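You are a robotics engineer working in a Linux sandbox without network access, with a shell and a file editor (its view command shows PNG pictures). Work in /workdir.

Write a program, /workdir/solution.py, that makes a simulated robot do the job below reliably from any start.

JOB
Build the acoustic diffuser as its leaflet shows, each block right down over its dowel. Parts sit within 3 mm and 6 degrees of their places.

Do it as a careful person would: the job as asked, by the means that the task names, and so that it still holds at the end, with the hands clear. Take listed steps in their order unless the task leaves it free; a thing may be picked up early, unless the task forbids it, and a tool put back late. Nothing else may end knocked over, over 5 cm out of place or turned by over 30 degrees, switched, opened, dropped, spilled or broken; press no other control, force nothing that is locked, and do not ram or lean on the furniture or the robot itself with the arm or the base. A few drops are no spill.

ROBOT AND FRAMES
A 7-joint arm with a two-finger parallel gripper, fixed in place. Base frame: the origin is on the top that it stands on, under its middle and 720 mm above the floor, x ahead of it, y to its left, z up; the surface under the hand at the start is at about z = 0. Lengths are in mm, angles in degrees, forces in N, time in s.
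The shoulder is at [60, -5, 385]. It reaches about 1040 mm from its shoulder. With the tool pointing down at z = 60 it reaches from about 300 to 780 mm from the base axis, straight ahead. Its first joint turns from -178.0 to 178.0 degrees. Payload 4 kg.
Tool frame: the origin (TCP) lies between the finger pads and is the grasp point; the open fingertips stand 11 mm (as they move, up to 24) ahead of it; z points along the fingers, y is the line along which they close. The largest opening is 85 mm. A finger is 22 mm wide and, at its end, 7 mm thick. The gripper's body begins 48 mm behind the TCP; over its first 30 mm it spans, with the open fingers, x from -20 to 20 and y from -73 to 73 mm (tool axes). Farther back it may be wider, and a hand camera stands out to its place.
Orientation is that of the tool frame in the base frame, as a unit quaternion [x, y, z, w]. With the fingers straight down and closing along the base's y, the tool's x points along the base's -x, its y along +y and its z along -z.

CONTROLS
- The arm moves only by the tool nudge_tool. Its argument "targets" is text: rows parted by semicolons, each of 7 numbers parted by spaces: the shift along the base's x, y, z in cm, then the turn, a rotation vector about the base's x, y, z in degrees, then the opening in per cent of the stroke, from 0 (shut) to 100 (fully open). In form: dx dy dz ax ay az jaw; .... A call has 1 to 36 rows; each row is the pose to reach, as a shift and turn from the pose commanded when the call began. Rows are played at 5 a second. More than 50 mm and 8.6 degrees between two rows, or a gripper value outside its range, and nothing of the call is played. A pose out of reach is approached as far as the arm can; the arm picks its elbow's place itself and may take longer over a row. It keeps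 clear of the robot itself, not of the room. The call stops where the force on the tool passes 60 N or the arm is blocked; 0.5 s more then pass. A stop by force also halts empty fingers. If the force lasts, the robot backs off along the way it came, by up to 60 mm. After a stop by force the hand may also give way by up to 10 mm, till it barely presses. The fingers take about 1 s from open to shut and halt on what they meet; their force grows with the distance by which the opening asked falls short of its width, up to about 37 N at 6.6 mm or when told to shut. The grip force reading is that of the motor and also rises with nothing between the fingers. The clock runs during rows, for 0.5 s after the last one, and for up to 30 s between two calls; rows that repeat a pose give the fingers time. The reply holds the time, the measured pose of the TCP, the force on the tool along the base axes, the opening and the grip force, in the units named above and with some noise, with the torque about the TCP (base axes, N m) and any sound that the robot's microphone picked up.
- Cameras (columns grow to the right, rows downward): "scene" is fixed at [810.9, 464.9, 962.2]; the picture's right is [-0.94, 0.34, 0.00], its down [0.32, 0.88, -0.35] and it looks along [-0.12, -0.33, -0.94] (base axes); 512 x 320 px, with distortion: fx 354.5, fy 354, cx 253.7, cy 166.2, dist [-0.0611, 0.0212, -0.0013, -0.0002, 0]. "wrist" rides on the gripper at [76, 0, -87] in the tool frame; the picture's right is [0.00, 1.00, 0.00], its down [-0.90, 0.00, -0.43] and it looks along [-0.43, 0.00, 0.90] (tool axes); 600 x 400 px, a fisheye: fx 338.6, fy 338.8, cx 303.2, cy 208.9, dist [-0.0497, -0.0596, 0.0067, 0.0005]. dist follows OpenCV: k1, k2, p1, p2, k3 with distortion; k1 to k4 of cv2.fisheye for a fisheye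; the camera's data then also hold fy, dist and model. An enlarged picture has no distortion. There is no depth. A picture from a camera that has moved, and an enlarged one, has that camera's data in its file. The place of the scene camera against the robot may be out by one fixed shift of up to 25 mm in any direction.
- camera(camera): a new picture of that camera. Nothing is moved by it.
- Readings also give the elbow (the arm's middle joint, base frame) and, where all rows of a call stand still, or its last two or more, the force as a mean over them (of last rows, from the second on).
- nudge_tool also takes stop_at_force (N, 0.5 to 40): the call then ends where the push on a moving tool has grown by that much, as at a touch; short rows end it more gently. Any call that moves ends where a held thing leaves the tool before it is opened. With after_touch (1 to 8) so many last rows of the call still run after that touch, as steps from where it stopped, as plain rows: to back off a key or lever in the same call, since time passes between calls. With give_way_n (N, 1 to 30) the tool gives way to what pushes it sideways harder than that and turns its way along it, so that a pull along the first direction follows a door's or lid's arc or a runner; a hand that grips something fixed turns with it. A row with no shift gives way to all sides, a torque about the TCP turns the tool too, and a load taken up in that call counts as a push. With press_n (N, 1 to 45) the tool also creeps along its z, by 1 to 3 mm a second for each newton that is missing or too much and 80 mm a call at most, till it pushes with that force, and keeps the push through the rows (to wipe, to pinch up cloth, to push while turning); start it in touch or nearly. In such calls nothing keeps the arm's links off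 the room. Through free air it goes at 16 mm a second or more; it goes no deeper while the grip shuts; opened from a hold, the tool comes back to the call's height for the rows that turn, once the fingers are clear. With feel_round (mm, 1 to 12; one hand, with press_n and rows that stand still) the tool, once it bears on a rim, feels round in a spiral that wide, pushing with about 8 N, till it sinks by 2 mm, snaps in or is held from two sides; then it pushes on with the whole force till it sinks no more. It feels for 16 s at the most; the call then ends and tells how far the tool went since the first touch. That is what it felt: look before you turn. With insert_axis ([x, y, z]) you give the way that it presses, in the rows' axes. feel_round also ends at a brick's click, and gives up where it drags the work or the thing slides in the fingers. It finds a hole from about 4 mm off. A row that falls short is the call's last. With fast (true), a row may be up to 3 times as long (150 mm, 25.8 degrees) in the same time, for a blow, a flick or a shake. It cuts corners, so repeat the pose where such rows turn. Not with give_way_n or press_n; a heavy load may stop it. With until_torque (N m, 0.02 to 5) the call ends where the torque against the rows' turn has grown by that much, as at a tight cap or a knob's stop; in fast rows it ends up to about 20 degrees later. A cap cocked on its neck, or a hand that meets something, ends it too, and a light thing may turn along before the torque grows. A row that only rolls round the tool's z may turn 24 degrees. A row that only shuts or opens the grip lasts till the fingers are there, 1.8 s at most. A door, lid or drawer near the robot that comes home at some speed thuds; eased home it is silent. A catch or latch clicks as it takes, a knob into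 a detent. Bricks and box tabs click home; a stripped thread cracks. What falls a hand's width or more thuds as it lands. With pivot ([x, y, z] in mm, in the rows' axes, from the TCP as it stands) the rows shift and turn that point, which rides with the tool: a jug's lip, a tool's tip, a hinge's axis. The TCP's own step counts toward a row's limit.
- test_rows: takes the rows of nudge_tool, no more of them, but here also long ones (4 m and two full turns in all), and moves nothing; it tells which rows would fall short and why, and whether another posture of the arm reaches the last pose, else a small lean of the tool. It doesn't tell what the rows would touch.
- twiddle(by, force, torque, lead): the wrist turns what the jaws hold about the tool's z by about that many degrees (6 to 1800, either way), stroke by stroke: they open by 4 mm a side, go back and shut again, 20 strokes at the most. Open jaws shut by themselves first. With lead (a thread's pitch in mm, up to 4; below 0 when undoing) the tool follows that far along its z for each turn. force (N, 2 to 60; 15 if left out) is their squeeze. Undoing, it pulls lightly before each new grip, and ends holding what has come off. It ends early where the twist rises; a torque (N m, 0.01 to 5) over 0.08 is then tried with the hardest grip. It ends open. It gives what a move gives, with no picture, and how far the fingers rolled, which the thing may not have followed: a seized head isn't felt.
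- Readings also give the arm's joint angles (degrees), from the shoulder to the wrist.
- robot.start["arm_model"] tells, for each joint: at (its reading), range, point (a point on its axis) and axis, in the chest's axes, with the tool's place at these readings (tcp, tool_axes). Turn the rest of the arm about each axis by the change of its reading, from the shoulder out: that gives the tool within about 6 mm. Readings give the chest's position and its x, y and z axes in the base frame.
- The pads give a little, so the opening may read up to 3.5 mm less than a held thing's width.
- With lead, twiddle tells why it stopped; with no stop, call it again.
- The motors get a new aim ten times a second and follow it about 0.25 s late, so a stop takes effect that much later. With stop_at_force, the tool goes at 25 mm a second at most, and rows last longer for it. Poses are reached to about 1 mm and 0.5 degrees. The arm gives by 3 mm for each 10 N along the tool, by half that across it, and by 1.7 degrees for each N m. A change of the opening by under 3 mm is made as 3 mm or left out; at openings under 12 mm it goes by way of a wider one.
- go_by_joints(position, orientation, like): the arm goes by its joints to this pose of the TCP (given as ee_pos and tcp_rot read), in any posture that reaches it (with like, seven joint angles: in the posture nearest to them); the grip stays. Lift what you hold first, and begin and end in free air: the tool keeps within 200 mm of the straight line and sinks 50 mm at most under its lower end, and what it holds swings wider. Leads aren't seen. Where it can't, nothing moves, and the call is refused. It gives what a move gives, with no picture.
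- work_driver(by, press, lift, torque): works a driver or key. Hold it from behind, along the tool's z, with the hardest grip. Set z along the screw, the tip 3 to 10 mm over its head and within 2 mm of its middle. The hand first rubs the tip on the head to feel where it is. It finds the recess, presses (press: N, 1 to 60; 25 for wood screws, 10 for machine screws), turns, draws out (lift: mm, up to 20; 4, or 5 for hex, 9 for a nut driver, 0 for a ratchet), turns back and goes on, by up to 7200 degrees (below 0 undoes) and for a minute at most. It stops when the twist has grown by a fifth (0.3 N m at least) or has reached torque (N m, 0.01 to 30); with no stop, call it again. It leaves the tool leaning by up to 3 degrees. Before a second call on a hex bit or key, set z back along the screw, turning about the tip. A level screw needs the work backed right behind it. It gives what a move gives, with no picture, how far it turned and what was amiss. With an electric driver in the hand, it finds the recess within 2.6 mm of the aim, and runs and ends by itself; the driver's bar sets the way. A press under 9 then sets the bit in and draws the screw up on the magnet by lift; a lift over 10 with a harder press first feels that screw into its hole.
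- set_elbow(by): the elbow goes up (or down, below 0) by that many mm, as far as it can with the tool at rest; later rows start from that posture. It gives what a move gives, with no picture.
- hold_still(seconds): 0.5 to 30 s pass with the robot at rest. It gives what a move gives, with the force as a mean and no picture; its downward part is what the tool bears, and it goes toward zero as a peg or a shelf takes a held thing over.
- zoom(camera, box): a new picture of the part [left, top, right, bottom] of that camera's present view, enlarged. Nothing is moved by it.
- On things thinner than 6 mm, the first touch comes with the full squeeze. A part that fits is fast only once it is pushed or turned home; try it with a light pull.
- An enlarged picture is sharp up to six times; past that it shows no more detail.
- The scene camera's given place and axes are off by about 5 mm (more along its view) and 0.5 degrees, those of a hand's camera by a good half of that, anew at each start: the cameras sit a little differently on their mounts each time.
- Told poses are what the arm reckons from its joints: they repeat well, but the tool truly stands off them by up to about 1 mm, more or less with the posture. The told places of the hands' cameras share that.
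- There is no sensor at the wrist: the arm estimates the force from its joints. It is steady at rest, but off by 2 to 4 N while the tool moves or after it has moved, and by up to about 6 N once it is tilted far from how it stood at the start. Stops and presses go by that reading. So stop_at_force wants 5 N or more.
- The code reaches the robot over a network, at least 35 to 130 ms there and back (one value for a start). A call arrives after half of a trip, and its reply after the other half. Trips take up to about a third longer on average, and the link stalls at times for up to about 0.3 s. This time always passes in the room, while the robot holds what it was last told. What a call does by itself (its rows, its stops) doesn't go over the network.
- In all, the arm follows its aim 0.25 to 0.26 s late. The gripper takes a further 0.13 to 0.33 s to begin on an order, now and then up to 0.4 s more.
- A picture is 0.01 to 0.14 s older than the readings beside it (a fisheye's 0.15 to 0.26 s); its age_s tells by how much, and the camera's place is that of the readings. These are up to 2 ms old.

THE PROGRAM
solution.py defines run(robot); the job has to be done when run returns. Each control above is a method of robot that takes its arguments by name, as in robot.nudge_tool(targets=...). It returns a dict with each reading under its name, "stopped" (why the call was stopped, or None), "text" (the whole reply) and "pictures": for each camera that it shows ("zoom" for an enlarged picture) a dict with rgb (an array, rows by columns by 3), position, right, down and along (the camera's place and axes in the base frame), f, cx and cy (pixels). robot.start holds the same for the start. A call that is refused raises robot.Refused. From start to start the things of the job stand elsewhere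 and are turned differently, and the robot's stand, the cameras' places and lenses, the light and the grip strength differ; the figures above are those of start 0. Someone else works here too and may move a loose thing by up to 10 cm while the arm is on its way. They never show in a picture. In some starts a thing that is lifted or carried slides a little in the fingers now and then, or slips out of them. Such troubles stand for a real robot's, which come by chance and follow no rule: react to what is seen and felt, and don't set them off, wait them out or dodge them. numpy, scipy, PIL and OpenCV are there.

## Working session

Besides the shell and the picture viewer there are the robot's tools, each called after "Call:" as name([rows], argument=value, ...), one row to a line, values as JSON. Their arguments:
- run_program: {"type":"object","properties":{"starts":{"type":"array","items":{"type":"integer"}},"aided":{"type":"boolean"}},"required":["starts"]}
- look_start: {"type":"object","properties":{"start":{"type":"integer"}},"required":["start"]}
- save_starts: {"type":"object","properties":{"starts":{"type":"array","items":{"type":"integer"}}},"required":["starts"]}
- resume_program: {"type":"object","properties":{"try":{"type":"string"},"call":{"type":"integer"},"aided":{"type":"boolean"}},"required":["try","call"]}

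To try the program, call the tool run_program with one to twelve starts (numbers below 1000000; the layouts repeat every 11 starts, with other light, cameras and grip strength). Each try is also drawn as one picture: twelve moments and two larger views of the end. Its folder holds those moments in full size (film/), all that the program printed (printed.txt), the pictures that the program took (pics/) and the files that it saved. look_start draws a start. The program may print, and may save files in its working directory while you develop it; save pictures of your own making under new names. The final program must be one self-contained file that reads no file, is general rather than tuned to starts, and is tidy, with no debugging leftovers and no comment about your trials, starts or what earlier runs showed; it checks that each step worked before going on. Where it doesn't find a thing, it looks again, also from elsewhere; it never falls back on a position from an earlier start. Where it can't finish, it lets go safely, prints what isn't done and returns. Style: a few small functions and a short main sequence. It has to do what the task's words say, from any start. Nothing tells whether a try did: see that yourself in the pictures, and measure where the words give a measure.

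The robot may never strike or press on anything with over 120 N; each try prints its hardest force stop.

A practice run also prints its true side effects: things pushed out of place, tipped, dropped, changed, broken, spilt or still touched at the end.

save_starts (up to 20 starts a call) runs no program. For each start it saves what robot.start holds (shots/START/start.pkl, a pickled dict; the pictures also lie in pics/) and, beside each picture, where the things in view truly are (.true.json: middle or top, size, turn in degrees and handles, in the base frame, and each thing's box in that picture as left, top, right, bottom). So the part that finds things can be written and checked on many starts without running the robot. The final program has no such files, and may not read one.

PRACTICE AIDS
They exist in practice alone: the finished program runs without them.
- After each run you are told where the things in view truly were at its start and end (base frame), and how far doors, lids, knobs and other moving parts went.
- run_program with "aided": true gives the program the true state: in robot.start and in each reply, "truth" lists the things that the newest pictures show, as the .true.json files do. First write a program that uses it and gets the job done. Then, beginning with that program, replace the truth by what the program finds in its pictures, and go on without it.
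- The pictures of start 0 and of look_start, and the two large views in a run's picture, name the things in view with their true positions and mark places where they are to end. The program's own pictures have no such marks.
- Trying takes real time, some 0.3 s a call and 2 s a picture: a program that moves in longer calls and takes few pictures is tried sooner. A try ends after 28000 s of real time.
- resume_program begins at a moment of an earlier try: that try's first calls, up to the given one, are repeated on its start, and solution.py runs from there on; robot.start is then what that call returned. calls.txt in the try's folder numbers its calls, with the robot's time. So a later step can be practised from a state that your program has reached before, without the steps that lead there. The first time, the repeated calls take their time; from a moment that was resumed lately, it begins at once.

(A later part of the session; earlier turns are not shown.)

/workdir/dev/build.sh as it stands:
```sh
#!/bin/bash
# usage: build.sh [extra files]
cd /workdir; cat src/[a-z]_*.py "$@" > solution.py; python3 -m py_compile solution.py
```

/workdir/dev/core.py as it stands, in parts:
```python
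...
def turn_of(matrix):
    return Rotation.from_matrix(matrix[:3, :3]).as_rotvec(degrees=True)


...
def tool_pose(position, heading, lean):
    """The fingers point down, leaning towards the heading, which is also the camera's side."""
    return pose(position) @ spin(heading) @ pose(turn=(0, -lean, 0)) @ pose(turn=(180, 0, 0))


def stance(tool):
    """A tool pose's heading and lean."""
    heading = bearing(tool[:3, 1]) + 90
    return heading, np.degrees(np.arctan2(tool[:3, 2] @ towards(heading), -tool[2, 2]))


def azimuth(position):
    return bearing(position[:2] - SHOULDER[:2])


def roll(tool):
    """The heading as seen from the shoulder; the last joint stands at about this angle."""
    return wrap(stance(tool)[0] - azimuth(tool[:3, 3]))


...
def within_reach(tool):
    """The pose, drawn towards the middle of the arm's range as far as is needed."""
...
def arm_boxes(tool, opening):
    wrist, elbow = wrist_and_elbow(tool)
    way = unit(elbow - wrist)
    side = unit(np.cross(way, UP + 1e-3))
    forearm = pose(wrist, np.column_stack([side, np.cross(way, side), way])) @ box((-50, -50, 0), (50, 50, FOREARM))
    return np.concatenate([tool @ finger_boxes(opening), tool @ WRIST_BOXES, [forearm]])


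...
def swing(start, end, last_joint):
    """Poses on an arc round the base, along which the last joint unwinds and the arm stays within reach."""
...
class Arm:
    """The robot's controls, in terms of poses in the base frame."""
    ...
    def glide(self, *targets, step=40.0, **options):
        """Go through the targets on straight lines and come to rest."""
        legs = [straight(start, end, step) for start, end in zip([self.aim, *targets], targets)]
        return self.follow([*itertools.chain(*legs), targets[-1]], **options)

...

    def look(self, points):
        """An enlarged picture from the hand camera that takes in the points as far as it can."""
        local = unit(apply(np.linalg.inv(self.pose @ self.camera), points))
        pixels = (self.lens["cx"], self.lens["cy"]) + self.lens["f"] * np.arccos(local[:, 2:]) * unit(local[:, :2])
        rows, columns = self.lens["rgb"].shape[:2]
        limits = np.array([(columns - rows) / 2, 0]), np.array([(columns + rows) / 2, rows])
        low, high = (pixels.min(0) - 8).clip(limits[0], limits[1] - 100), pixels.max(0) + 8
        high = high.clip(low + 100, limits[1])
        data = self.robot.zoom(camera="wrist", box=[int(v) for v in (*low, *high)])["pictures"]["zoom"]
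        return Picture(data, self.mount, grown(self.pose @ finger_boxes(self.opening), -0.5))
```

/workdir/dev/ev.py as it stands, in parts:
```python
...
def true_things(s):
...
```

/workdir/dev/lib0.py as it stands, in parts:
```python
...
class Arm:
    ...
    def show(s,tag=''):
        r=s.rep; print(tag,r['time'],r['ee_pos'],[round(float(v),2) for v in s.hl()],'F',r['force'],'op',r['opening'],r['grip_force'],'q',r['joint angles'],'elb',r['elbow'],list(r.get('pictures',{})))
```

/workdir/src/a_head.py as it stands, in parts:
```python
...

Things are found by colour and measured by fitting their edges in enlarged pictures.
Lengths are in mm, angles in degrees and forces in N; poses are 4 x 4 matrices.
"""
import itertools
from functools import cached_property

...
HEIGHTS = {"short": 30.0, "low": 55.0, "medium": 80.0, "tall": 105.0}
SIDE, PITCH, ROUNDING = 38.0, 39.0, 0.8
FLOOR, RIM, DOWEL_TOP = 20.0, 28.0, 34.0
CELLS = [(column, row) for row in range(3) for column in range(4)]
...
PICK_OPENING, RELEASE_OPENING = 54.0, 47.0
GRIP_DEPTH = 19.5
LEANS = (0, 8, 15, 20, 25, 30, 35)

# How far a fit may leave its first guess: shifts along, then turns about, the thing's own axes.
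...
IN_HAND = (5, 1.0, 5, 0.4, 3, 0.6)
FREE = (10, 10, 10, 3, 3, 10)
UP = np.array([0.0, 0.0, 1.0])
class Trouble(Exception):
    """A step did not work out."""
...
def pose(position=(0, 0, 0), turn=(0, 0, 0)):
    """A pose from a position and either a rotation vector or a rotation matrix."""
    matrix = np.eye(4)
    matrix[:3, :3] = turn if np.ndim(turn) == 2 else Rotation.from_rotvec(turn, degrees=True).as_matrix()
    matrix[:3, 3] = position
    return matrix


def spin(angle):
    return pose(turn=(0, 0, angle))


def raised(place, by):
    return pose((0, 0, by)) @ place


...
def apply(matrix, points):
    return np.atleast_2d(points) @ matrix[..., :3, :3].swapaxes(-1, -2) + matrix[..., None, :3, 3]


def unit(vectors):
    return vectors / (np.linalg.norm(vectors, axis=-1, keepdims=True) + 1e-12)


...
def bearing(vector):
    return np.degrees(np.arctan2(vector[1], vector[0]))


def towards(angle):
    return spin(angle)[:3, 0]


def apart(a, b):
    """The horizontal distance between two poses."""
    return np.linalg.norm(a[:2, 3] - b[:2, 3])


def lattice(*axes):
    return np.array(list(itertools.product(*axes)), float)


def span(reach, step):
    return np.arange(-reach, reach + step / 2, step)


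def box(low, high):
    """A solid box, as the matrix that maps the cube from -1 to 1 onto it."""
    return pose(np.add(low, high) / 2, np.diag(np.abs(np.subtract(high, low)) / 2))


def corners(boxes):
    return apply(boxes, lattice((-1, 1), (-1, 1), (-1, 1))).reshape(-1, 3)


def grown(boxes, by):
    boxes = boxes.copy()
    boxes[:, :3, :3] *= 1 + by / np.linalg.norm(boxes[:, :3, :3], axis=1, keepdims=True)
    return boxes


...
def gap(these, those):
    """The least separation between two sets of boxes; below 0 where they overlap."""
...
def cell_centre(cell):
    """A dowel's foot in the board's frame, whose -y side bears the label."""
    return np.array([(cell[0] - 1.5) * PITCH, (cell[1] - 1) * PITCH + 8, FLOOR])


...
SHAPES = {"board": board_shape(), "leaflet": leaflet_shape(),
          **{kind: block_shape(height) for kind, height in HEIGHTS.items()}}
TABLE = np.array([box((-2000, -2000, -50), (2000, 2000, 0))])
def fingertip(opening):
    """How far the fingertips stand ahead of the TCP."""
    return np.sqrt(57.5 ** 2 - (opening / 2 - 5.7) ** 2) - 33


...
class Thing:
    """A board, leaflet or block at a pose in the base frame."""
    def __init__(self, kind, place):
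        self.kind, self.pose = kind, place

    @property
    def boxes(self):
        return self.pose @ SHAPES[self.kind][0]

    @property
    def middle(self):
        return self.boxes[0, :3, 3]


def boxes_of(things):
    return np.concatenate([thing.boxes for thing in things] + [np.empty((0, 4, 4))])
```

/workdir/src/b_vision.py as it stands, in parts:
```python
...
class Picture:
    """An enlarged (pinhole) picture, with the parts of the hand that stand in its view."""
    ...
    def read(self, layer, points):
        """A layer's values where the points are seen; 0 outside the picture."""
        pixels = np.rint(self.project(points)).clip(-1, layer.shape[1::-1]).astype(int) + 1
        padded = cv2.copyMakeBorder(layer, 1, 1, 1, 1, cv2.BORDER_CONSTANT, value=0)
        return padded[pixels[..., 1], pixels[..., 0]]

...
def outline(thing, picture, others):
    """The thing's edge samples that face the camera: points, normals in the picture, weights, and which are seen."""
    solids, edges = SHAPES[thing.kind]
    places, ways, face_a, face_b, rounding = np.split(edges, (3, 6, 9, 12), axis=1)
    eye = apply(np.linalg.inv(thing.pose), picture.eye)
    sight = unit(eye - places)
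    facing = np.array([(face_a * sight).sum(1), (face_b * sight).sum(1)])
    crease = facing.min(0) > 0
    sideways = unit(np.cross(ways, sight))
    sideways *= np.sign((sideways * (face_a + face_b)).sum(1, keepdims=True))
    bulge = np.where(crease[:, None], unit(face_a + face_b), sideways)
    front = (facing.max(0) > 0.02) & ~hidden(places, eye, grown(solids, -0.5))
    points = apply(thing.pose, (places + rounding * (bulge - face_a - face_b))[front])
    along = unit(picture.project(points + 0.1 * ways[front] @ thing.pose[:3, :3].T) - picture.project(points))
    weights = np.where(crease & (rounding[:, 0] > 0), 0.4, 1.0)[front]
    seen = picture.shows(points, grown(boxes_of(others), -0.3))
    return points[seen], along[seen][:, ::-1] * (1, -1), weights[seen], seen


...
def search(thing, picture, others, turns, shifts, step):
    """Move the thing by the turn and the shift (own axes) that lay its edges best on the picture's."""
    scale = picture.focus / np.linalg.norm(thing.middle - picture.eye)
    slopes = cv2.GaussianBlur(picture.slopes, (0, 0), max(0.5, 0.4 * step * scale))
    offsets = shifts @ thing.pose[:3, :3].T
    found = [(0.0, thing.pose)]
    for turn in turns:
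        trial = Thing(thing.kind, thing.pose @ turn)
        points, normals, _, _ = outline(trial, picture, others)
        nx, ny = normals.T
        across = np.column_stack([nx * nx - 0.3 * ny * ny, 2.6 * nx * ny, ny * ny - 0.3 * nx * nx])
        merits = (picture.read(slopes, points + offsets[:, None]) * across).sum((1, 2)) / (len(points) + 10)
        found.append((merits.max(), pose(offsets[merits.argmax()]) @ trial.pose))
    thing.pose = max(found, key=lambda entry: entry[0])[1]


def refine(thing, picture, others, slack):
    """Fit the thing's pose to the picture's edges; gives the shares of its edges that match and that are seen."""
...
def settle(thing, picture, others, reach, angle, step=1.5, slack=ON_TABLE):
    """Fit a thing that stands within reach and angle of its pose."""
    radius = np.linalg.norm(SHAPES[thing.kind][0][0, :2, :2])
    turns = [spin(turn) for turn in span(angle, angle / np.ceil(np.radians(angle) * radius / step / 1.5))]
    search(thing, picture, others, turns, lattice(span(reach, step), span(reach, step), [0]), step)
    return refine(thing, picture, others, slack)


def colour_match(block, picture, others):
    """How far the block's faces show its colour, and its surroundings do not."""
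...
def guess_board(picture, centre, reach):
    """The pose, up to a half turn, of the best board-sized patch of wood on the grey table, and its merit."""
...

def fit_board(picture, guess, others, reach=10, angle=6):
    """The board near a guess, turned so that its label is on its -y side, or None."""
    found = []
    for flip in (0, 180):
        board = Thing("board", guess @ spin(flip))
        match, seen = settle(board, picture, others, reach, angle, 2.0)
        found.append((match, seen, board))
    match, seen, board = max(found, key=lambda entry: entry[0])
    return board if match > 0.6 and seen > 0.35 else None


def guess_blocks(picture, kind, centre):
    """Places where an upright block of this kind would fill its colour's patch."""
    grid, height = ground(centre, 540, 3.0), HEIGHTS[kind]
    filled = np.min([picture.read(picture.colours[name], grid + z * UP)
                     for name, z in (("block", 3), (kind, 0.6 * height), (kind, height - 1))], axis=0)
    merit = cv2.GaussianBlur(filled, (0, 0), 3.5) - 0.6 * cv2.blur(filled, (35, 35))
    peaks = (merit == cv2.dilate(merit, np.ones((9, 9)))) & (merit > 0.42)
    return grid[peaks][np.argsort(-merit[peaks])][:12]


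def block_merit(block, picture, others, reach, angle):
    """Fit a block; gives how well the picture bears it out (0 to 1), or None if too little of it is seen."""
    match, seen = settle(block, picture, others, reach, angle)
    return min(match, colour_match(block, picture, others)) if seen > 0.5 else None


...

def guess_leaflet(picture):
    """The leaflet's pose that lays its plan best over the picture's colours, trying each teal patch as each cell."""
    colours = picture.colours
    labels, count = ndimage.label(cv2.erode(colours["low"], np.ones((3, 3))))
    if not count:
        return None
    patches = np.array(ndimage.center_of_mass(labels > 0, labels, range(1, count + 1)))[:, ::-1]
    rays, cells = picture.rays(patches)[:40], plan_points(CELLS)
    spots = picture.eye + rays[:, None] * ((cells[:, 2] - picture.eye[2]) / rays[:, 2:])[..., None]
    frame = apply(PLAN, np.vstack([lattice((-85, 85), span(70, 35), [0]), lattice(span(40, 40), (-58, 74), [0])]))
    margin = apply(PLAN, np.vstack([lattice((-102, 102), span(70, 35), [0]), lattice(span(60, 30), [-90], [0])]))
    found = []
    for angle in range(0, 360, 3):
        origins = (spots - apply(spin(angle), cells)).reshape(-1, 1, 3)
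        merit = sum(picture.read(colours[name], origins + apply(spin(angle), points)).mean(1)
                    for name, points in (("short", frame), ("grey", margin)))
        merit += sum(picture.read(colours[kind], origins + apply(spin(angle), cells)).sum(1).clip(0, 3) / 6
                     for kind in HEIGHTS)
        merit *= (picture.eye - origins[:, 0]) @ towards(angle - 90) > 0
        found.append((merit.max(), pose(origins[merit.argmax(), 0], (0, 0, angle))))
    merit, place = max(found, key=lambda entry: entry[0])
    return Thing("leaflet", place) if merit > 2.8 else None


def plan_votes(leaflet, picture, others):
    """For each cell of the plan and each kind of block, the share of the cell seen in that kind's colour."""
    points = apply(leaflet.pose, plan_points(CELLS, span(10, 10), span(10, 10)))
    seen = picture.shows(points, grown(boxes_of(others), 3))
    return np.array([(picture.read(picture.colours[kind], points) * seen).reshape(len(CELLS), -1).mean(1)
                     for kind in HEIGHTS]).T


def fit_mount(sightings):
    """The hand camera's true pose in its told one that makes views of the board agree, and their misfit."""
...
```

```bash
cd /workdir; python3 - <<'E'
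s=open('src/a_head.py').read()
s=s.replace('''        self.kind, self.pose = kind, place

    @property
    def boxes(self):
        return self.pose @ SHAPES[self.kind][0]
''','''        self.kind, self.pose = kind, place
        self.solids, self.edges = SHAPES[kind]

    def at(self, place):
        """A copy of the thing at another pose."""
        twin = copy.copy(self)
        twin.pose = place
        return twin

    def attach(self, kind, position):
        """Make an upright block part of this thing's shape."""
        solids, edges = SHAPES[kind]
        self.solids = np.concatenate([self.solids, pose(position) @ solids])
        self.edges = np.vstack([self.edges, edges + np.pad(position, (0, 10))])

    @property
    def boxes(self):
        return self.pose @ self.solids
''')
s=s.replace("import itertools\n","import copy\nimport itertools\n")
s=s.replace("GRIP_DEPTH = 19.5\n","")
s=s.replace("LEANS = (0, 8, 15, 20, 25, 30, 35)","LEANS = (0, 8, 15, 20, 25, 30, 35)\nLOOKOUT, CARRY = 330.0, 145.0")
open('src/a_head.py','w').write(s)
s=open('src/b_vision.py').read()
s=s.replace('''    solids, edges = SHAPES[thing.kind]
    places, ways, face_a, face_b, rounding = np.split(edges,''','''    places, ways, face_a, face_b, rounding = np.split(thing.edges,''')
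s=s.replace("grown(solids, -0.5))\n    points","grown(thing.solids, -0.5))\n    points")
s=s.replace("trial = Thing(thing.kind, thing.pose @ turn)","trial = thing.at(thing.pose @ turn)")
s=s.replace("SHAPES[thing.kind][0][0, :2, :2]","thing.solids[0, :2, :2]")
a=s.index('def fit_board('); b=s.index('def guess_blocks(')
s=s[:a]+'''def find_board(board, picture, others, centre):
    """The pose of the board within some 250 mm of the centre, or None."""
    guess = guess_board(picture, centre, 150)[1]
    trials = [board.at(guess @ spin(flip)) for flip in (0, 180)]
    match, seen, trial = max(((*settle(trial, picture, others, 12, 6, 2.0), trial) for trial in trials),
                             key=lambda entry: entry[0])
    return trial.pose if match > 0.75 and seen > 0.35 else None


'''+s[b:]
s=s.replace('''def guess_leaflet(picture):
    """The leaflet's pose that lays its plan best over the picture's colours, trying each teal patch as each cell."""''','''def find_leaflet(picture, others):
    """The leaflet, found by laying its plan over the picture's colours with each teal patch as each cell, or None."""''')
s=s.replace('''    merit, place = max(found, key=lambda entry: entry[0])
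    return Thing("leaflet", place) if merit > 2.8 else None
''','''    leaflet = Thing("leaflet", max(found, key=lambda entry: entry[0])[1])
    match, seen = settle(leaflet, picture, others, 16, 9, 2.0)
    return leaflet if match > 0.75 and seen > 0.45 else None
''')
open('src/b_vision.py','w').write(s)
E
cat > src/d_bench.py <<'E'
# ---------------------------------------------------------------- what stands where

class Bench:
    """What is known of the things on the table, kept up to date from the hand camera's pictures."""

    def __init__(self, board):
        self.board, self.board_found = board, True
        self.leaflet = self.held = None
        self.loose, self.placed, self.homes = [], {}, []
        self.votes = np.zeros((len(CELLS), len(HEIGHTS)))

    def besides(self, *things):
        known = (self.board if self.board_found else None, self.leaflet, self.held, *self.loose)
        return [thing for thing in known if thing and thing not in things]

    def obstacles(self, *things):
        return np.concatenate([boxes_of(self.besides(self.held, *things)), TABLE])

    def plan(self):
        """The kind of block for each cell, or None while the leaflet's plan is in doubt."""
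        second, first = np.sort(self.votes)[:, -2:].T
        kinds = [list(HEIGHTS)[index] for index in self.votes.argmax(1)]
        sure = (first > 2 * second + 0.5).all() and all(kinds.count(kind) == 3 for kind in HEIGHTS)
        return dict(zip(CELLS, kinds)) if sure else None

    def lacks(self, kind):
        return [*self.placed.values(), *(thing.kind for thing in self.besides())].count(kind) < 3

    def complete(self):
        return self.board_found and self.leaflet and self.plan() and not any(map(self.lacks, HEIGHTS))

    def seat(self, cell):
        return self.board.pose @ pose(cell_centre(cell))

    def track_board(self, picture):
        """Follow the board; tells whether this picture gives its pose."""
        others = self.besides(self.board)
        trial = self.board.at(self.board.pose)
        match, seen = settle(trial, picture, others, 4, 2, 1.0)
        if match > 0.6 and seen > 0.2:
            place = trial.pose
        elif self.board_found and seen <= 0.2:
            return False
        else:
            place = find_board(self.board, picture, others, self.board.middle)
        self.board_found = place is not None
        if self.board_found:
            self.board.pose = place
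        return self.board_found

    def track_leaflet(self, picture):
        others = self.besides(self.leaflet)
        if self.leaflet:
            match, seen = settle(self.leaflet.at(self.leaflet.pose), picture, others, 4, 2, 2.0)
            if match < 0.5 and seen > 0.3:
                self.leaflet = None
        self.leaflet = self.leaflet or find_leaflet(picture, others)
        if self.leaflet and not self.plan():
            self.votes += plan_votes(self.leaflet, picture, others)

    def track_blocks(self, picture):
        """Follow the loose blocks and forget those that are gone; gives the ones that were measured."""
        measured = []
        for block in list(self.loose):
            trial, others = block.at(block.pose), self.besides(block)
            merit = block_merit(trial, picture, others, 6, 8)
            if merit is not None and merit > 0.55:
                block.pose = trial.pose
                measured.append(block)
            elif merit is not None and colour_match(block, picture, others) < 0.6:
                self.loose.remove(block)
        return measured

    def find_blocks(self, picture, kind):
        for spot in guess_blocks(picture, kind, self.board.middle):
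            block, others = Thing(kind, pose(spot)), self.besides()
            if self.lacks(kind) and gap(block.boxes, boxes_of(others)) > -15:
                merit = block_merit(block, picture, others, 12, 45)
                if merit is not None and merit > 0.7 and gap(block.boxes, boxes_of(others)) > -4:
                    self.loose.append(block)
                    self.homes.append(block.pose[:3, 3] * (1, 1, 0))

    def observe(self, picture):
        """Bring everything up to date; gives the loose blocks that were measured anew."""
        self.track_leaflet(picture)
        self.track_board(picture)
        measured = self.track_blocks(picture)
        for kind in filter(self.lacks, HEIGHTS):
            self.find_blocks(picture, kind)
        return measured

    def free_spots(self, block):
        """The roomiest places, handy for the arm, among and between those where blocks have stood."""
        spots = [(a + b) / 2 for a, b in itertools.combinations_with_replacement(self.homes, 2)]
        obstacles, column = boxes_of(self.besides(block)), box((-20, -20, 0), (20, 20, 100))
        merits = [min(gap(pose(spot) @ column[None], obstacles), 80) - 0.15 * abs(np.linalg.norm(spot) - 550)
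                  for spot in spots]
        return [spots[index] for index in np.argsort(merits)[::-1][:4]]


E
cat > src/e_plan.py <<'E'
# ---------------------------------------------------------------- planning

def grasp(kind, lean):
    """The tool's pose in a block's frame, closing along its y, with the fingertips under 20 mm deep."""
    anchor = HEIGHTS[kind] - 12 if abs(lean) <= 90 else 12
    deeper = max(0, 7.5 - 11 * abs(np.sin(np.radians(lean))))
    return tool_pose(anchor * UP, 0, lean) @ pose((0, 0, deeper - fingertip(SIDE)))


def comfort(tool, opening, obstacles):
    """How well the arm can come straight down to the pose; minus infinity if it cannot."""
    column, lean = [raised(tool, z) for z in (0, 20, 45, 80, 130)], stance(tool)[1]
    if abs(tool[2, 1]) > 0.2 or not -50 < lean < 65 or abs(roll(tool)) > 150 or min(map(reach_margin, column)) < 0:
        return -np.inf
    room = gap(np.concatenate([arm_boxes(place, opening) for place in column]), obstacles)
    return -np.inf if room < 1.5 else -40 / min(room, 25) - 0.1 * abs(lean) - 0.01 * abs(roll(tool))


def best_turn(place, grip, opening, obstacles):
    """Of a block's four like poses, the one that is easiest on the arm, after that ease."""
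    turned = [place @ spin(angle) for angle in range(0, 360, 90)]
    return max(((comfort(twin @ grip, opening, obstacles), twin) for twin in turned), key=lambda entry: entry[0])


def best_move(bench, blocks, goals, leans):
    """The block, turned to suit, the grasp and the goal's index that make the easiest move, or None."""
    moves = []
    for block, lean in itertools.product(blocks, leans):
        grip, obstacles = grasp(block.kind, lean), bench.obstacles(block)
        ease, place = best_turn(block.pose, grip, PICK_OPENING, obstacles)
        if np.isfinite(ease):
            moves += [(ease + best_turn(goal, grip, RELEASE_OPENING, obstacles)[0], block, place, grip, index)
                      for index, goal in enumerate(goals)]
    ease, block, place, grip, index = max(moves, key=lambda entry: entry[0], default=(-np.inf, *[None] * 4))
    if not np.isfinite(ease):
        return None
    block.pose = place
    return block, grip, index


def route(arm, goal, load, obstacles):
    """Up, round the base and down to the goal, at the lowest height that clears everything."""
    def solids(tool):
        return np.concatenate([arm_boxes(tool, arm.opening), tool @ load])

    for height in range(int(CARRY), 400, 40):
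        start, end = (within_reach(raised(tool, max(0, height - corners(solids(tool))[:, 2].min())))
                      for tool in (arm.aim, goal))
        arc = swing(start, end, arm.last_joint)
        if all(gap(solids(tool), obstacles) > 15 for tool in arc):
            return [start, *arc, goal]
    raise Trouble("no free way for the arm")


E
cat > src/f_skills.py <<'E'
# ---------------------------------------------------------------- working

def vantages(centre, side):
    """Poses that look down on a place with the hand turned three ways, then from all round it."""
    spots = [(centre, turn * side) for turn in (100, 0, -100)]
    spots += [(centre + reach * towards(azimuth(centre) + side * around), side * turn)
              for reach, shift in ((230, 0), (330, 45))
              for around, turn in ((-90 + shift, -45), (180 + shift, 0), (90 + shift, 45), (shift, 0))]
    return [within_reach(tool_pose(spot * (1, 1, 0) + LOOKOUT * UP, azimuth(spot) + turn, 28)) for spot, turn in spots]


def sight_board(arm, centre):
    """Look down on a place from three sides; gives the wide pictures and the close sightings of the board."""
    pictures, sightings, board = [], [], Thing("board", pose())
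    for index in range(3):
        side = np.sign(arm.last_joint) if index == 0 else side
        if not arm.glide(*swing(arm.aim, vantages(centre, side)[index], arm.last_joint)):
            raise Trouble("the arm was stopped on its way to look")
        pictures.append(arm.look())
        place = find_board(board, pictures[-1], [], centre)
        if place is not None:
            board, centre = board.at(place), place[:3, 3]
            picture = arm.look(corners(grown(board.boxes, 15)))
            if min(refine(board, picture, [], FREE)[0] for _ in range(2)) > 0.7:
                sightings.append((picture, board))
    return pictures, sightings


def first_look(robot, arm):
    """Find the board, true up the hand camera on it, and note what else those pictures show."""
    scene = Picture(robot.zoom(camera="scene", box=[0, 0, *robot.start["pictures"]["scene"]["rgb"].shape[1::-1]])
                    ["pictures"]["zoom"])
    centres = [guess_board(scene, (500, 0), 650)[1][:3, 3]] + [600 * towards(angle) for angle in (0, 35, -35, 70, -70)]
    arm.grip(85)
    arm.glide(raised(arm.aim, max(0, LOOKOUT - arm.aim[2, 3])))
    for _ in range(8):
        pictures, sightings = sight_board(arm, centres[0])
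        if len(sightings) == 3:
            mount, misfit = fit_mount(sightings)
            if misfit < 3:
                break
        centres = [sightings[-1][1].middle, *centres[1:]] if sightings else centres[1:] + centres[:1]
    else:
        raise Trouble("the board was not found")
    arm.mount, board = mount, sightings[-1][1]
    bench = Bench(board.at(pose(board.pose[:3, 3] * (1, 1, 0), (0, 0, bearing(board.pose[:, 0])))))
    for picture in pictures:
        picture.pose = picture.told @ mount
        bench.track_leaflet(picture)
    for picture in pictures:
        bench.observe(picture)
    return bench


class Builder:
    """The arm's skills, each of which checks its own outcome."""

    def __init__(self, arm, bench):
        self.arm, self.bench, self.grip = arm, bench, None

    def carried(self):
        """The held block, at the pose where the hand now has it."""
        self.bench.held.pose = self.arm.pose @ np.linalg.inv(self.grip)
        return self.bench.held

    def move(self, *targets, **options):
        """Glide through the targets; tells whether that ended without a stop. Notes a block that slips out."""
        arrived = self.arm.glide(*targets, **options)
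        if self.bench.held and self.arm.opening < SIDE - 6:
            self.bench.held = None
            raise Trouble("the block slipped out of the fingers")
        return arrived

    def travel(self, goal):
        load = np.linalg.inv(self.grip) @ self.bench.held.solids if self.bench.held else np.empty((0, 4, 4))
        if not self.move(*route(self.arm, goal, load, self.bench.obstacles())):
            raise Trouble("the arm was stopped on its way")

    def lower(self, by):
        """Go straight down, slowly and by feel; tells whether the way was free."""
        return self.move(raised(self.arm.aim, -by), step=2.0, stop_at_force=9)

    def look(self, points=None):
        if self.bench.held:
            self.carried()
        return self.arm.look(points)

    def survey(self):
        """Look from one place after another until everything is accounted for."""
        for vantage in vantages(self.bench.board.middle, np.sign(self.arm.last_joint)):
            if self.bench.complete():
                return
            if not self.bench.held and self.arm.jaw < 85:
                self.move(within_reach(raised(self.arm.aim, max(0, LOOKOUT - self.arm.aim[2, 3]))))
                self.arm.grip(85)
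            self.travel(vantage)
            self.bench.observe(self.look())
        if not (self.bench.board_found and self.bench.leaflet and self.bench.plan()):
            raise Trouble("the board or the leaflet's plan was not found")

    def pick(self, block, grip):
        """Take a block, after checking from close by that it and its neighbours stand as planned."""
        arm, bench = self.arm, self.bench
        known, planned = len(bench.besides()), block.pose
        self.travel(raised(planned @ grip, 110))
        arm.jaw = PICK_OPENING
        for height in (45, 0):
            measured = bench.observe(self.look(block.middle + lattice((-110, 110), (-110, 110), [0])))
            tool = block.pose @ grip
            if (block not in measured or len(bench.besides()) < known or apart(block.pose, planned) > 12
                    or not np.isfinite(comfort(tool, PICK_OPENING, bench.obstacles(block)))):
                raise Trouble("things no longer stand as planned")
            self.move(raised(tool, height or 28))
        if not self.lower(arm.aim[2, 3] - tool[2, 3]):
            self.move(raised(arm.aim, 60))
            raise Trouble("the fingers met something")
        arm.grip(0)
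        bench.loose.remove(block)
        if abs(arm.opening - SIDE) > 3.5:
            self.release()
            raise Trouble("the grasp missed")
        bench.held, self.grip = block, grip
        self.measure_hold(self.look(corners(grown(block.boxes, 15))))

    def measure_hold(self, picture):
        """Find how the block sits in the fingers, also after it has slid."""
        block = self.carried()
        others, expected = self.bench.besides(block), block.pose
        match = refine(block, picture, others, IN_HAND)[0]
        if match < 0.75:
            pads = self.grip @ pose((0, 0, 15))
            turns = [pads @ pose(turn=(0, angle, 0)) @ np.linalg.inv(pads) for angle in span(16, 2)]
            block.pose = expected
            search(block, picture, others, turns, lattice(span(10, 1), [0], span(14, 1)), 1.0)
            match = refine(block, picture, others, IN_HAND)[0]
        if match < 0.6:
            raise Trouble("the block's seat in the fingers is unclear")
        self.grip = np.linalg.inv(block.pose) @ self.arm.pose

    def align(self, place):
        """Bring the held block to a pose, making up for the arm's coarse steps."""
        self.move(place @ self.grip)
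        for _ in range(3):
            error = (place - self.carried().pose)[:3, 3] * (1, 1, 0)
            if np.abs(error).max() < 0.5:
                break
            self.move(pose(error) @ self.arm.aim)

    def release(self):
        self.bench.held = None
        self.arm.grip(max(RELEASE_OPENING, self.arm.opening + 8))
        self.move(raised(self.arm.aim, 45))

    def insert(self, cell):
        """Bring the held block right down over the cell's dowel and let go of it."""
        bench, kind = self.bench, self.bench.held.kind
        ease, goal = best_turn(bench.seat(cell), self.grip, RELEASE_OPENING, bench.obstacles())
        if not np.isfinite(ease):
            raise Trouble("the cell cannot be reached with this grasp")
        local = np.linalg.inv(bench.board.pose) @ goal
        height = max([DOWEL_TOP - FLOOR] + [HEIGHTS[other] for near, other in bench.placed.items()
                                            if np.abs(np.subtract(near, cell)).max() == 1]) + 5
        self.travel(raised(goal, max(HEIGHTS[kind], height) + 20) @ self.grip)
        misses, aimed = 0, False
        for _ in range(16):
            picture, expected = self.look(corners(grown(bench.board.boxes, 5))), bench.board.pose @ local
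            self.measure_hold(picture)
            if not bench.track_board(picture) or np.abs(bench.board.pose @ local - expected).max() > 12:
                self.move(raised(self.arm.aim, 100))
                raise Trouble("the board no longer stands as planned")
            dither = 0.7 * np.sqrt(max(misses - 1, 0)) * towards(137 * misses)
            self.align(bench.board.pose @ local @ pose(dither + height * UP))
            if not aimed:
                aimed = True
                continue
            depth = 0 if height < DOWEL_TOP else DOWEL_TOP - FLOOR + 5
            free = self.lower(height - depth + (0 if depth else 4))
            height = self.carried().pose[2, 3] - bench.seat(cell)[2, 3]
            if height < 2.5:
                break
            if not free:
                misses, height = misses + 1, height + 4
                self.move(raised(self.arm.pose, 4))
        else:
            self.move(raised(self.arm.aim, 100))
            raise Trouble("the block does not go over its dowel")
        self.release()
        bench.placed[cell] = kind
        bench.board.attach(kind, cell_centre(cell))

    def place_one(self, kind):
        """Set one more block of this kind."""
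        bench = self.bench
        cells = [cell for cell, wanted in bench.plan().items() if wanted == kind and cell not in bench.placed]
        blocks = [block for block in bench.loose if block.kind == kind]
        move = best_move(bench, blocks, [bench.seat(cell) for cell in cells], LEANS)
        if not move:
            raise Trouble("no block can be brought to its cell")
        self.pick(*move[:2])
        self.insert(cells[move[2]])


E
cat > tmp/p.py <<'E'
s=open('/workdir/src/c_arm.py').read()
s=s.replace('''    def look(self, points):
        """An enlarged picture from the hand camera that takes in the points as far as it can."""
        local = unit(apply(np.linalg.inv(self.pose @ self.camera), points))
''','''    def look(self, points=None):
        """An enlarged picture from the hand camera that takes in the points, or else all that it can."""
        wide = lattice((-9, 9), (-9, 9), [1])
        local = unit(wide if points is None else apply(np.linalg.inv(self.pose @ self.camera), points))
''')
open('/workdir/src/c_arm.py','w').write(s)
E
python3 tmp/p.py; cat src/[a-z]_*.py > dev/core.py
cat > tmp/t6.py <<'E'
import sys; sys.path.insert(0,'dev')
from ev import *
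TRUE=dict(zip(CELLS,[list(HEIGHTS)[i] for i in [0,2,1,3, 3,1,2,0, 2,0,3,1]]))
class A: opening=47
for s in range(11):
    T=true_things(s); t0=time.time()
    bench=Bench([t for t in T if t.kind=='board'][0]); bench.leaflet=[t for t in T if t.kind=='leaflet'][0]
    bench.loose=[t for t in T if t.kind in HEIGHTS]
    # unmodelled things
    fr=pose((328,-441,0),(0,0,-135)) if s in(6,10) else None
    ref={0:(445,403,135),5:(599,-12+0,90)}
    if fr is None:
        plug6=pose((304,21,0),(0,0,-135)); rel=np.linalg.inv(plug6)@pose((328,-441,0),(0,0,-135))
        fr=(pose((445,403,0),(0,0,135)) if s!=5 else pose((599,-30,0),(0,0,90)))@rel
    card=Thing('leaflet',fr)
    out=[];cg=999
    for kind in HEIGHTS:
        for i in range(3):
            cells=[c for c in CELLS if TRUE[c]==kind and c not in bench.placed]
            mv=best_move(bench,[b for b in bench.loose if b.kind==kind],[bench.seat(c) for c in cells],LEANS)
            if not mv: out.append(kind+':NONE'); break
            b,g,ix=mv; tool=b.pose@g
            col=lambda t,o:np.concatenate([arm_boxes(raised(t,z),o) for z in(0,20,45,80,130)])
            r1=gap(col(tool,54),bench.obstacles(b)[:-1]); cg=min(cg,gap(col(tool,54),card.boxes))
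            bench.loose.remove(b)
            e,goal=best_turn(bench.seat(cells[ix]),g,47,bench.obstacles())
            r2=gap(col(goal@g,47),bench.obstacles())
            out.append(f'L{stance(tool)[1]:.0f} r{roll(tool):.0f}/{roll(goal@g):.0f} g{r1:.0f}/{r2:.0f}')
            bench.placed[cells[ix]]=kind; bench.board.attach(kind,cell_centre(cells[ix]))
    print(s,' | '.join(out),'card',fr[:2,3].round(),round(cg),'%.1f'%(time.time()-t0))
E
python3 tmp/t6.py
```

```text
0 L15 r19/27 g11/4 | L15 r22/19 g18/4 | L15 r-80/27 g12/4 | L0 r20/20 g53/9 | L8 r52/21 g24/11 | L8 r-75/25 g43/8 | L8 r0/29 g25/11 | L8 r12/22 g54/7 | L15 r-97/24 g26/5 | L-0 r-26/23 g77/9 | L8 r-27/18 g75/12 | L15 r-35/28 g83/12 card [-17. 379.] 134 12.4
1 L0 r47/28 g31/4 | L15 r-12/28 g41/4 | L15 r44/37 g19/4 | L0 r-30/33 g27/9 | L-0 r-31/-59 g22/9 | L0 r40/-65 g14/9 | L0 r26/30 g39/9 | L0 r-28/30 g76/7 | L8 r-0/35 g25/7 | L-0 r-10/31 g32/11 | L0 r41/-57 g75/9 | L0 r73/-64 g29/9 card [-17. 379.] 174 21.7
2 L-0 r41/-62 g22/4 | L0 r-36/35 g8/4 | short:NONE | L8 r-41/25 g41/23 | L8 r-52/32 g23/20 | L-0 r-83/-59 g44/9 | L0 r-19/29 g57/9 | L8 r-30/29 g44/7 | L15 r45/34 g28/7 | L0 r-3/-58 g71/9 | L8 r-27/-64 g86/11 | L20 r31/30 g90/12 card [-17. 379.] 131 16.5
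3 L8 r33/34 g24/4 | L8 r50/-65 g24/4 | L15 r-26/33 g37/4 | L0 r-4/27 g10/11 | L20 r4/27 g132/17 | L0 r41/32 g10/9 | L-0 r16/37 g27/9 | L-0 r20/28 g25/7 | L8 r54/30 g20/7 | L-0 r-12/23 g25/11 | L-0 r-14/30 g93/9 | L-0 r41/35 g73/9 card [-17. 379.] 171 19.1
4 L-0 r-79/41 g30/4 | L8 r26/-47 g34/4 | L20 r28/-38 g12/4 | L-0 r25/-44 g32/9 | L0 r33/-44 g80/9 | L0 r27/-52 g10/9 | L-0 r28/-44 g22/9 | L-0 r-55/-41 g53/7 | L8 r-6/44 g25/7 | L0 r-32/43 g103/9 | L0 r49/-41 g25/9 | L0 r-41/-50 g62/9 card [-17. 379.] 185 27.9
5 L8 r-36/28 g19/4 | L20 r89/29 g12/4 | L25 r42/-56 g15/4 | L0 r11/30 g33/9 | L0 r-21/34 g28/9 | L15 r-146/34 g25/12 | L8 r-23/26 g72/11 | L0 r-44/31 g43/7 | L15 r-37/33 g30/5 | L0 r-8/27 g107/9 | L8 r7/37 g33/11 | L15 r-28/31 g84/12 card [255. 280.] 166 16.1
6 L0 r-20/29 g40/4 | L0 r26/-60 g28/4 | L-0 r-86/39 g29/4 | L-0 r-36/34 g35/9 | L0 r-82/-57 g21/9 | L0 r-64/-64 g17/9 | L0 r19/32 g65/9 | L0 r52/31 g53/7 | L25 r43/37 g30/7 | L-0 r-37/32 g59/10 | L15 r-62/-62 g13/14 | L15 r22/-55 g30/12 card [ 328. -441.] 127 17.8
7 L-0 r19/-45 g19/4 | L15 r43/54 g38/4 | L8 r-8/-40 g7/4 | L0 r14/-45 g32/9 | L0 r63/48 g18/9 | L0 r-0/51 g11/9 | L0 r45/-34 g73/9 | L0 r17/-42 g14/7 | L0 r83/-42 g16/7 | L0 r43/42 g35/9 | L-0 r6/51 g25/9 | L-0 r44/53 g90/9 card [-17. 379.] 186 21.2
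8 L8 r-14/27 g12/4 | L15 r12/27 g18/4 | L20 r-42/36 g31/4 | L0 r28/31 g31/9 | L0 r33/-60 g80/9 | L-0 r-33/-66 g11/9 | L0 r1/29 g51/9 | L-0 r-37/29 g46/7 | L-0 r38/33 g14/7 | L0 r-21/-58 g63/9 | L-0 r-34/-65 g67/9 | L8 r39/30 g69/12 card [-17. 379.] 152 17.5
9 L0 r-40/-52 g15/4 | L15 r8/37 g27/4 | L8 r-69/-45 g10/4 | L0 r-4/-49 g29/9 | L-0 r24/-56 g63/9 | L8 r-58/41 g46/7 | L-0 r-4/40 g35/9 | L-0 r43/39 g60/7 | L8 r37/43 g28/7 | L0 r37/-47 g49/9 | L0 r-27/-54 g23/9 | L15 r22/39 g76/12 card [-17. 379.] 147 16.2
10 L-0 r-73/4 g19/4 | L0 r3/-1 g29/4 | L15 r112/7 g6/4 | L0 r-57/-1 g45/9 | L-0 r-71/-82 g28/9 | L30 r31/94 g15/10 | L0 r29/7 g39/9 | L0 r-28/-1 g10/7 | L20 r-36/4 g10/7 | L-0 r20/-1 g30/9 | L0 r21/-82 g65/9 | L15 r7/-87 g105/12 card [ 328. -441.] 167 16.7
```

```bash
cd /workdir; python3 - <<'E'
s=open('src/f_skills.py').read()
a=s.index('    def insert(self, cell):')
s=s[:a]+'''    def hover(self, cell):
        """Carry the held block over its cell, wherever the board is now; gives its goal in the board's frame."""
        bench = self.bench
        for _ in range(4):
            ease, goal = best_turn(bench.seat(cell), self.grip, RELEASE_OPENING, bench.obstacles())
            if not np.isfinite(ease):
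                raise Trouble("the cell cannot be reached with this grasp")
            local = np.linalg.inv(bench.board.pose) @ goal
            self.travel(raised(goal, HEIGHTS[bench.held.kind] + 25) @ self.grip)
            if self.sight(local):
                return local
            self.survey()
        raise Trouble("the board cannot be measured")

    def sight(self, local):
        """Measure the held block and the board in one picture; tells whether the board is about where it was."""
        board = self.bench.board
        picture, expected = self.look(corners(grown(board.boxes, 5))), board.pose @ local
        self.measure_hold(picture)
        return self.bench.track_board(picture) and np.abs(board.pose @ local - expected).max() < 12

    def insert(self, cell):
        """Bring the held block right down over the cell's dowel and let go of it."""
        bench, kind, local = self.bench, self.bench.held.kind, self.hover(cell)
        over_dowel = DOWEL_TOP - FLOOR + 5
        height = max([over_dowel] + [HEIGHTS[other] + 5 for near, other in bench.placed.items()
                                     if np.abs(np.subtract(near, cell)).max() == 1])
        self.move(bench.board.pose @ raised(local, height) @ self.grip)
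        misses = 0
        while misses < 12 and self.sight(local):
            dither = 0.7 * np.sqrt(max(misses - 1, 0)) * towards(137 * misses)
            self.align(bench.board.pose @ local @ pose(dither + height * UP))
            free = self.lower(height - (over_dowel if height > over_dowel + 5 else -4))
            height = self.carried().pose[2, 3] - bench.seat(cell)[2, 3]
            if height < 2.5:
                self.release()
                bench.placed[cell] = kind
                return bench.board.attach(kind, cell_centre(cell))
            if not free:
                misses, height = misses + 1, height + 4
                self.move(raised(self.arm.pose, 4))
        self.move(raised(self.arm.aim, 100))
        raise Trouble("the block does not go over its dowel")

    def parking(self, block):
        """Upright poses for a block at the free spots."""
        return [pose(spot, (0, 0, azimuth(spot) + turn)) for spot in self.bench.free_spots(block) for turn in (0, 45)]

    def set_down(self):
        """Stand the held block on a free spot of the table."""
        bench, block = self.bench, self.bench.held
        ease, goal = max((best_turn(place, self.grip, RELEASE_OPENING, bench.obstacles())
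                          for place in self.parking(block)), key=lambda entry: entry[0])
        if not np.isfinite(ease):
            raise Trouble("there is no free spot for the block")
        self.travel(raised(goal, 110) @ self.grip)
        self.measure_hold(self.look(corners(grown(self.carried().boxes, 15))))
        bench.observe(self.look())
        if not bench.board_found or gap(block.at(goal).boxes, boxes_of(bench.besides(block))) < 10:
            raise Trouble("the spot is no longer free")
        self.move(raised(goal, 8) @ self.grip)
        self.lower(14)
        bench.loose.append(block.at(goal))
        self.release()

    def make_way(self, wanted):
        """Move a wanted block to a handier spot or, if none can be grasped, their nearest neighbour."""
        bench = self.bench
        for block in sorted(bench.loose, key=lambda block: min(apart(block.pose, other.pose) for other in wanted)):
            move = best_move(bench, [block], self.parking(block), LEANS)
            if move:
                self.pick(*move[:2])
                return self.set_down()
        raise Trouble("no block can be grasped")

    def advance(self, kind):
        """Take the next step towards setting one more block of this kind."""
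        bench = self.bench
        self.survey()
        if bench.held:
            return self.set_down()
        cells = [cell for cell, wanted in bench.plan().items() if wanted == kind and cell not in bench.placed]
        blocks = [block for block in bench.loose if block.kind == kind]
        if not blocks:
            raise Trouble(f"no {kind} block is to be seen")
        move = best_move(bench, blocks, [bench.seat(cell) for cell in cells], LEANS)
        if not move:
            return self.make_way(blocks)
        self.pick(*move[:2])
        self.insert(cells[move[2]])


'''
open('src/f_skills.py','w').write(s)
E
cat > src/g_main.py <<'E'
# ---------------------------------------------------------------- the job

def build_step(builder, kind):
    """Set the three blocks of one of the leaflet's steps."""
    reason = None
    for _ in range(16):
        if list(builder.bench.placed.values()).count(kind) == 3:
            return
        try:
            builder.advance(kind)
        except Trouble as trouble:
            reason = trouble
    raise Trouble(f"the {kind} blocks are not all set: {reason}")


def run(robot):
    arm = Arm(robot)
    builder = Builder(arm, first_look(robot, arm))
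    for kind in HEIGHTS:
        build_step(builder, kind)
    builder.travel(vantages(builder.bench.board.middle, 1)[1])
E
cat > dev/log1.py <<'E'

# ======== development logging ========
import sys, pickle, time, traceback
np.set_printoptions(precision=2,suppress=True,linewidth=200)
_run=run; STATE={}; REC=[]
def P6(m): return np.r_[m[:3,3],turn_of(m)]
def PT(t): return f"{t.kind}({t.pose[0,3]:.1f},{t.pose[1,3]:.1f},{t.pose[2,3]:.1f}/{bearing(t.pose[:,0]):.1f})"
class Spy:
    def __init__(s,r): s.r=r; s.start=r.start; s.Refused=r.Refused; s.n=0; s.t=0; s.truth=None
    def __getattr__(s,k):
        def f(**kw):
            rep=getattr(s.r,k)(**kw); s.n+=1; s.t=rep.get('time',s.t); s.truth=rep.get('truth',s.truth)
            if rep.get('stopped'): print(f"    [{s.n}] STOP {rep['stopped']} pos {rep['ee_pos']} F {rep['force']} open {rep['opening']}")
            for line in rep['text'].split('\n'):
                if 'sound' in line.lower() or 'heard' in line.lower(): print(f"    [{s.n}]",line)
            return rep
        return f
def wrapm(cls,name,before=None,after=None):
    f=getattr(cls,name)
    def g(self,*a,**k):
        c=before(self,*a,**k) if before else None
        try: r=f(self,*a,**k)
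        except Trouble as e:
            if not getattr(e,'said',0): print(f"[{STATE['spy'].n}] TROUBLE in {name}: {e}"); e.said=1
            raise
        if after: after(self,c,r,*a,**k)
        return r
    setattr(cls,name,g)
N=lambda: f"[{STATE['spy'].n} {STATE['spy'].t:.0f}s]"
def _look(self,c,r,*a,**k):
    b=self.bench
    REC.append(dict(n=STATE['spy'].n,tool=self.arm.pose.copy(),opening=self.arm.opening,mount=self.arm.mount,grip=self.grip,held=b.held and (b.held.kind,b.held.pose),
        board=b.board.pose,placed=dict(b.placed),loose=[(t.kind,t.pose) for t in b.loose],leaflet=b.leaflet and b.leaflet.pose,truth=STATE['spy'].truth))
wrapm(Builder,'look',after=_look)
wrapm(Builder,'pick',before=lambda s,b,g:print(N(),'PICK',PT(b),'lean %.0f roll %.0f'%(stance(b.pose@g)[1],roll(b.pose@g))))
wrapm(Builder,'insert',before=lambda s,c:print(N(),'INSERT',c),after=lambda s,c,r,cell:print(N(),'PLACED',cell))
wrapm(Builder,'set_down',before=lambda s:print(N(),'SET_DOWN'))
wrapm(Builder,'advance'); wrapm(Builder,'travel'); wrapm(Builder,'hover')
wrapm(Builder,'survey',before=lambda s:None if s.bench.complete() else print(N(),'SURVEY',s.bench.board_found,bool(s.bench.leaflet),bool(s.bench.plan()),[k for k in HEIGHTS if s.bench.lacks(k)]))
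wrapm(Builder,'measure_hold',before=lambda s,p:s.grip,after=lambda s,c,r,p:print('   ',N(),'hold change',P6(c@np.linalg.inv(s.grip)),'m',STATE['last']))
wrapm(Builder,'align',after=lambda s,c,r,pl:print('   ',N(),'align err',P6(np.linalg.inv(pl)@s.carried().pose)))
wrapm(Builder,'lower',after=lambda s,c,r,by:print('   ',N(),'lower %.1f'%by,r,'z %.1f'%(s.carried().pose[2,3] if s.bench.held else s.arm.pose[2,3]),'F',s.arm.force))
wrapm(Bench,'track_board',before=lambda s,p:s.board.pose,after=lambda s,c,r,p:(s.held or not r or apart(c,s.board.pose)>3) and print('   ',N(),'board',r,P6(np.linalg.inv(c)@s.board.pose),'m',STATE['last']))
def _obs(s,c,r,p):
    gone=[PT(t.at(q)) for t,q in c if t not in s.loose]; new=[PT(t) for t in s.loose if t not in [x for x,_ in c]]
    mv=[PT(t)+' by %.0f'%apart(q,t.pose) for t,q in c if t in s.loose and apart(q,t.pose)>5]
    if gone or new or mv: print('   ',N(),'gone',gone,'new',new,'moved',mv)
wrapm(Bench,'observe',before=lambda s,p:[(t,t.pose) for t in s.loose],after=_obs)
_refine=refine
def refine(*a):
    r=_refine(*a); STATE['last']=np.array(r); return r
def run(robot):
    out=sys.stdout; sys.stdout=open('log.txt','w'); STATE['spy']=Spy(robot); t0=time.process_time()
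    try: _run(STATE['spy'])
    except Exception: traceback.print_exc(file=sys.stdout)
    print('END cpu %.0f'%(time.process_time()-t0)); sys.stdout.flush(); pickle.dump(REC,open('rec.pkl','wb')); sys.stdout=out
E
dev/build.sh dev/log1.py; cat src/[a-z]_*.py > dev/core.py
```

```text
(no output)
```

Call:
run_program(starts=[7], aided=true)

```text
start 7: the program ran to its end; ended at 333 s after 142 calls; force stops 0; side effects: none; picture: runs/011_start7/film.png
truly, at the start (base frame, mm): diffuser board middle [612.0, 119.0, 17.0], turned 151.0 degrees; short diffuser block middle [797.0, 230.0, 15.0], turned 150.0 degrees; short diffuser block middle [596.0, 354.0, 15.0], turned -38.0 degrees; short diffuser block middle [801.0, -24.0, 15.0], turned -10.0 degrees; low diffuser block middle [514.0, 344.0, 28.0], turned -129.0 degrees; low diffuser block middle [759.0, 29.0, 28.0], turned 65.0 degrees; low diffuser block middle [453.0, 310.0, 28.0], turned 128.0 degrees; medium diffuser block middle [677.0, 277.0, 40.0], turned 159.0 degrees; medium diffuser block middle [736.0, -113.0, 40.0], turned 98.0 degrees; medium diffuser block middle [479.0, 212.0, 40.0], turned -70.0 degrees; tall diffuser block middle [649.0, -77.0, 53.0], turned 126.0 degrees; tall diffuser block middle [414.0, 254.0, 53.0], turned -10.0 degrees; tall diffuser block middle [702.0, -15.0, 53.0], turned -175.0 degrees; diffuser leaflet middle [424.0, -54.0, 133.0], turned 135.0 degrees
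truly, at the end (base frame, mm): diffuser board middle [612.0, 119.0, 17.0], turned 151.0 degrees; short diffuser block middle [797.0, 230.0, 15.0], turned 150.0 degrees; short diffuser block middle [596.0, 354.0, 15.0], turned -38.0 degrees; short diffuser block middle [801.0, -24.0, 15.0], turned -10.0 degrees; low diffuser block middle [514.0, 344.0, 28.0], turned -129.0 degrees; low diffuser block middle [759.0, 29.0, 28.0], turned 65.0 degrees; low diffuser block middle [453.0, 310.0, 28.0], turned 128.0 degrees; medium diffuser block middle [677.0, 277.0, 40.0], turned 159.0 degrees; medium diffuser block middle [736.0, -113.0, 40.0], turned 98.0 degrees; medium diffuser block middle [479.0, 212.0, 40.0], turned -70.0 degrees; tall diffuser block middle [649.0, -77.0, 53.0], turned 126.0 degrees; tall diffuser block middle [414.0, 254.0, 53.0], turned -10.0 degrees; tall diffuser block middle [702.0, -15.0, 53.0], turned -175.0 degrees; white jumper plug middle [445.0, 403.0, 7.0], turned 135.0 degrees; white jumper plug middle [420.0, 428.0, 7.0], turned 135.0 degrees; red jumper plug middle [387.0, 461.0, 7.0], turned 135.0 degrees
```

```bash
cd /workdir; head -40 runs/011_start7/log.txt | cut -c1-330; tail -8 runs/011_start7/log.txt
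```

```text
    [12 18s] board True [-1.46 -4.14 -0.37  0.02  0.06  0.07] m [1. 1.]
    [12 18s] gone [] new ['short(802.0,-26.2,-0.7/-10.7)', 'low(759.8,27.3,-0.5/-24.8)', 'medium(736.8,-115.0,-0.7/8.2)', 'medium(481.2,211.4,-0.1/19.5)', 'tall(702.4,-16.4,-0.3/4.0)', 'tall(649.5,-77.8,-0.4/35.1)'] moved []
    [12 18s] gone [] new ['short(798.9,228.5,0.1/-29.8)', 'short(597.8,353.3,-0.1/-38.7)', 'low(515.7,343.9,-0.0/-38.9)'] moved []
    [12 18s] gone ['medium(736.0,-114.7,-0.0/7.8)', 'tall(648.9,-78.1,-0.9/35.7)'] new ['low(455.1,309.7,0.1/37.6)', 'medium(678.4,275.5,-0.1/-21.0)', 'tall(415.3,253.6,-0.3/-11.3)'] moved []
[12 18s] SURVEY True True True ['medium', 'tall']
    [16 33s] gone [] new ['tall(648.9,-78.2,-0.6/35.9)'] moved []
    [18 39s] gone [] new ['medium(736.6,-115.1,-0.3/8.2)'] moved []
[18 39s] PICK short(597.4,353.4,-0.5/51.5) lean 0 roll 18
    [22 50s] board False [ 0.  0. -0.  0. -0. -0.] m [0. 0.]
    [22 50s] gone ['medium(479.2,210.6,-1.0/19.6)'] new [] moved []
[22] TROUBLE in pick: things no longer stand as planned
[22 50s] SURVEY True True True ['medium']
    [26 59s] gone [] new ['medium(480.7,211.1,-0.0/19.7)'] moved []
[26 59s] PICK short(597.3,352.8,-0.7/51.1) lean 0 roll 18
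    [30 68s] board False [-0.  0.  0.  0.  0. -0.] m [0. 0.]
    [30 68s] gone ['medium(479.2,211.1,-0.9/19.8)'] new [] moved []
[30] TROUBLE in pick: things no longer stand as planned
[30 68s] SURVEY True True True ['medium']
    [34 78s] gone [] new ['medium(480.9,211.2,-0.1/19.9)'] moved []
[34 78s] PICK short(596.8,352.5,0.2/51.4) lean 0 roll 18
    [38 87s] board False [ 0.  0.  0. -0. -0.  0.] m [0. 0.]
    [38 87s] gone ['medium(479.1,210.7,-0.5/19.7)'] new [] moved []
[38] TROUBLE in pick: things no longer stand as planned
[38 87s] SURVEY True True True ['medium']
    [42 96s] gone [] new ['medium(480.9,211.2,-0.0/20.0)'] moved []
[42 96s] PICK short(596.6,352.3,0.1/51.2) lean 0 roll 18
    [46 106s] board False [ 0. -0.  0.  0.  0. -0.] m [0. 0.]
    [46 106s] gone ['medium(479.3,210.6,-0.7/19.7)'] new [] moved []
[46] TROUBLE in pick: things no longer stand as planned
[46 106s] SURVEY True True True ['medium']
    [50 115s] gone [] new ['medium(480.6,211.0,0.0/19.8)'] moved []
[50 115s] PICK short(596.2,352.8,-0.2/51.2) lean -0 roll 18
    [54 125s] board False [ 0.  0. -0. -0.  0. -0.] m [0. 0.]
    [54 125s] gone ['medium(479.3,210.9,-0.5/19.7)'] new [] moved []
[54] TROUBLE in pick: things no longer stand as planned
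[54 125s] SURVEY True True True ['medium']
    [58 134s] gone [] new ['medium(480.7,211.0,-0.0/20.0)'] moved []
[58 134s] PICK short(596.8,352.1,-0.3/51.4) lean -0 roll 18
    [62 143s] board False [ 0. -0.  0.  0. -0.  0.] m [0. 0.]
    [62 143s] gone ['medium(479.5,210.7,-0.5/19.5)'] new [] moved []
         ~~~~^^^^^^^^^^^^^^
  File "solution.py", line 1071, in run
    build_step(builder, kind)
    ~~~~~~~~~~^^^^^^^^^^^^^^^
  File "solution.py", line 1064, in build_step
    raise Trouble(f"the {kind} blocks are not all set: {reason}")
<run_path>.Trouble: the short blocks are not all set: things no longer stand as planned
END cpu 69
```

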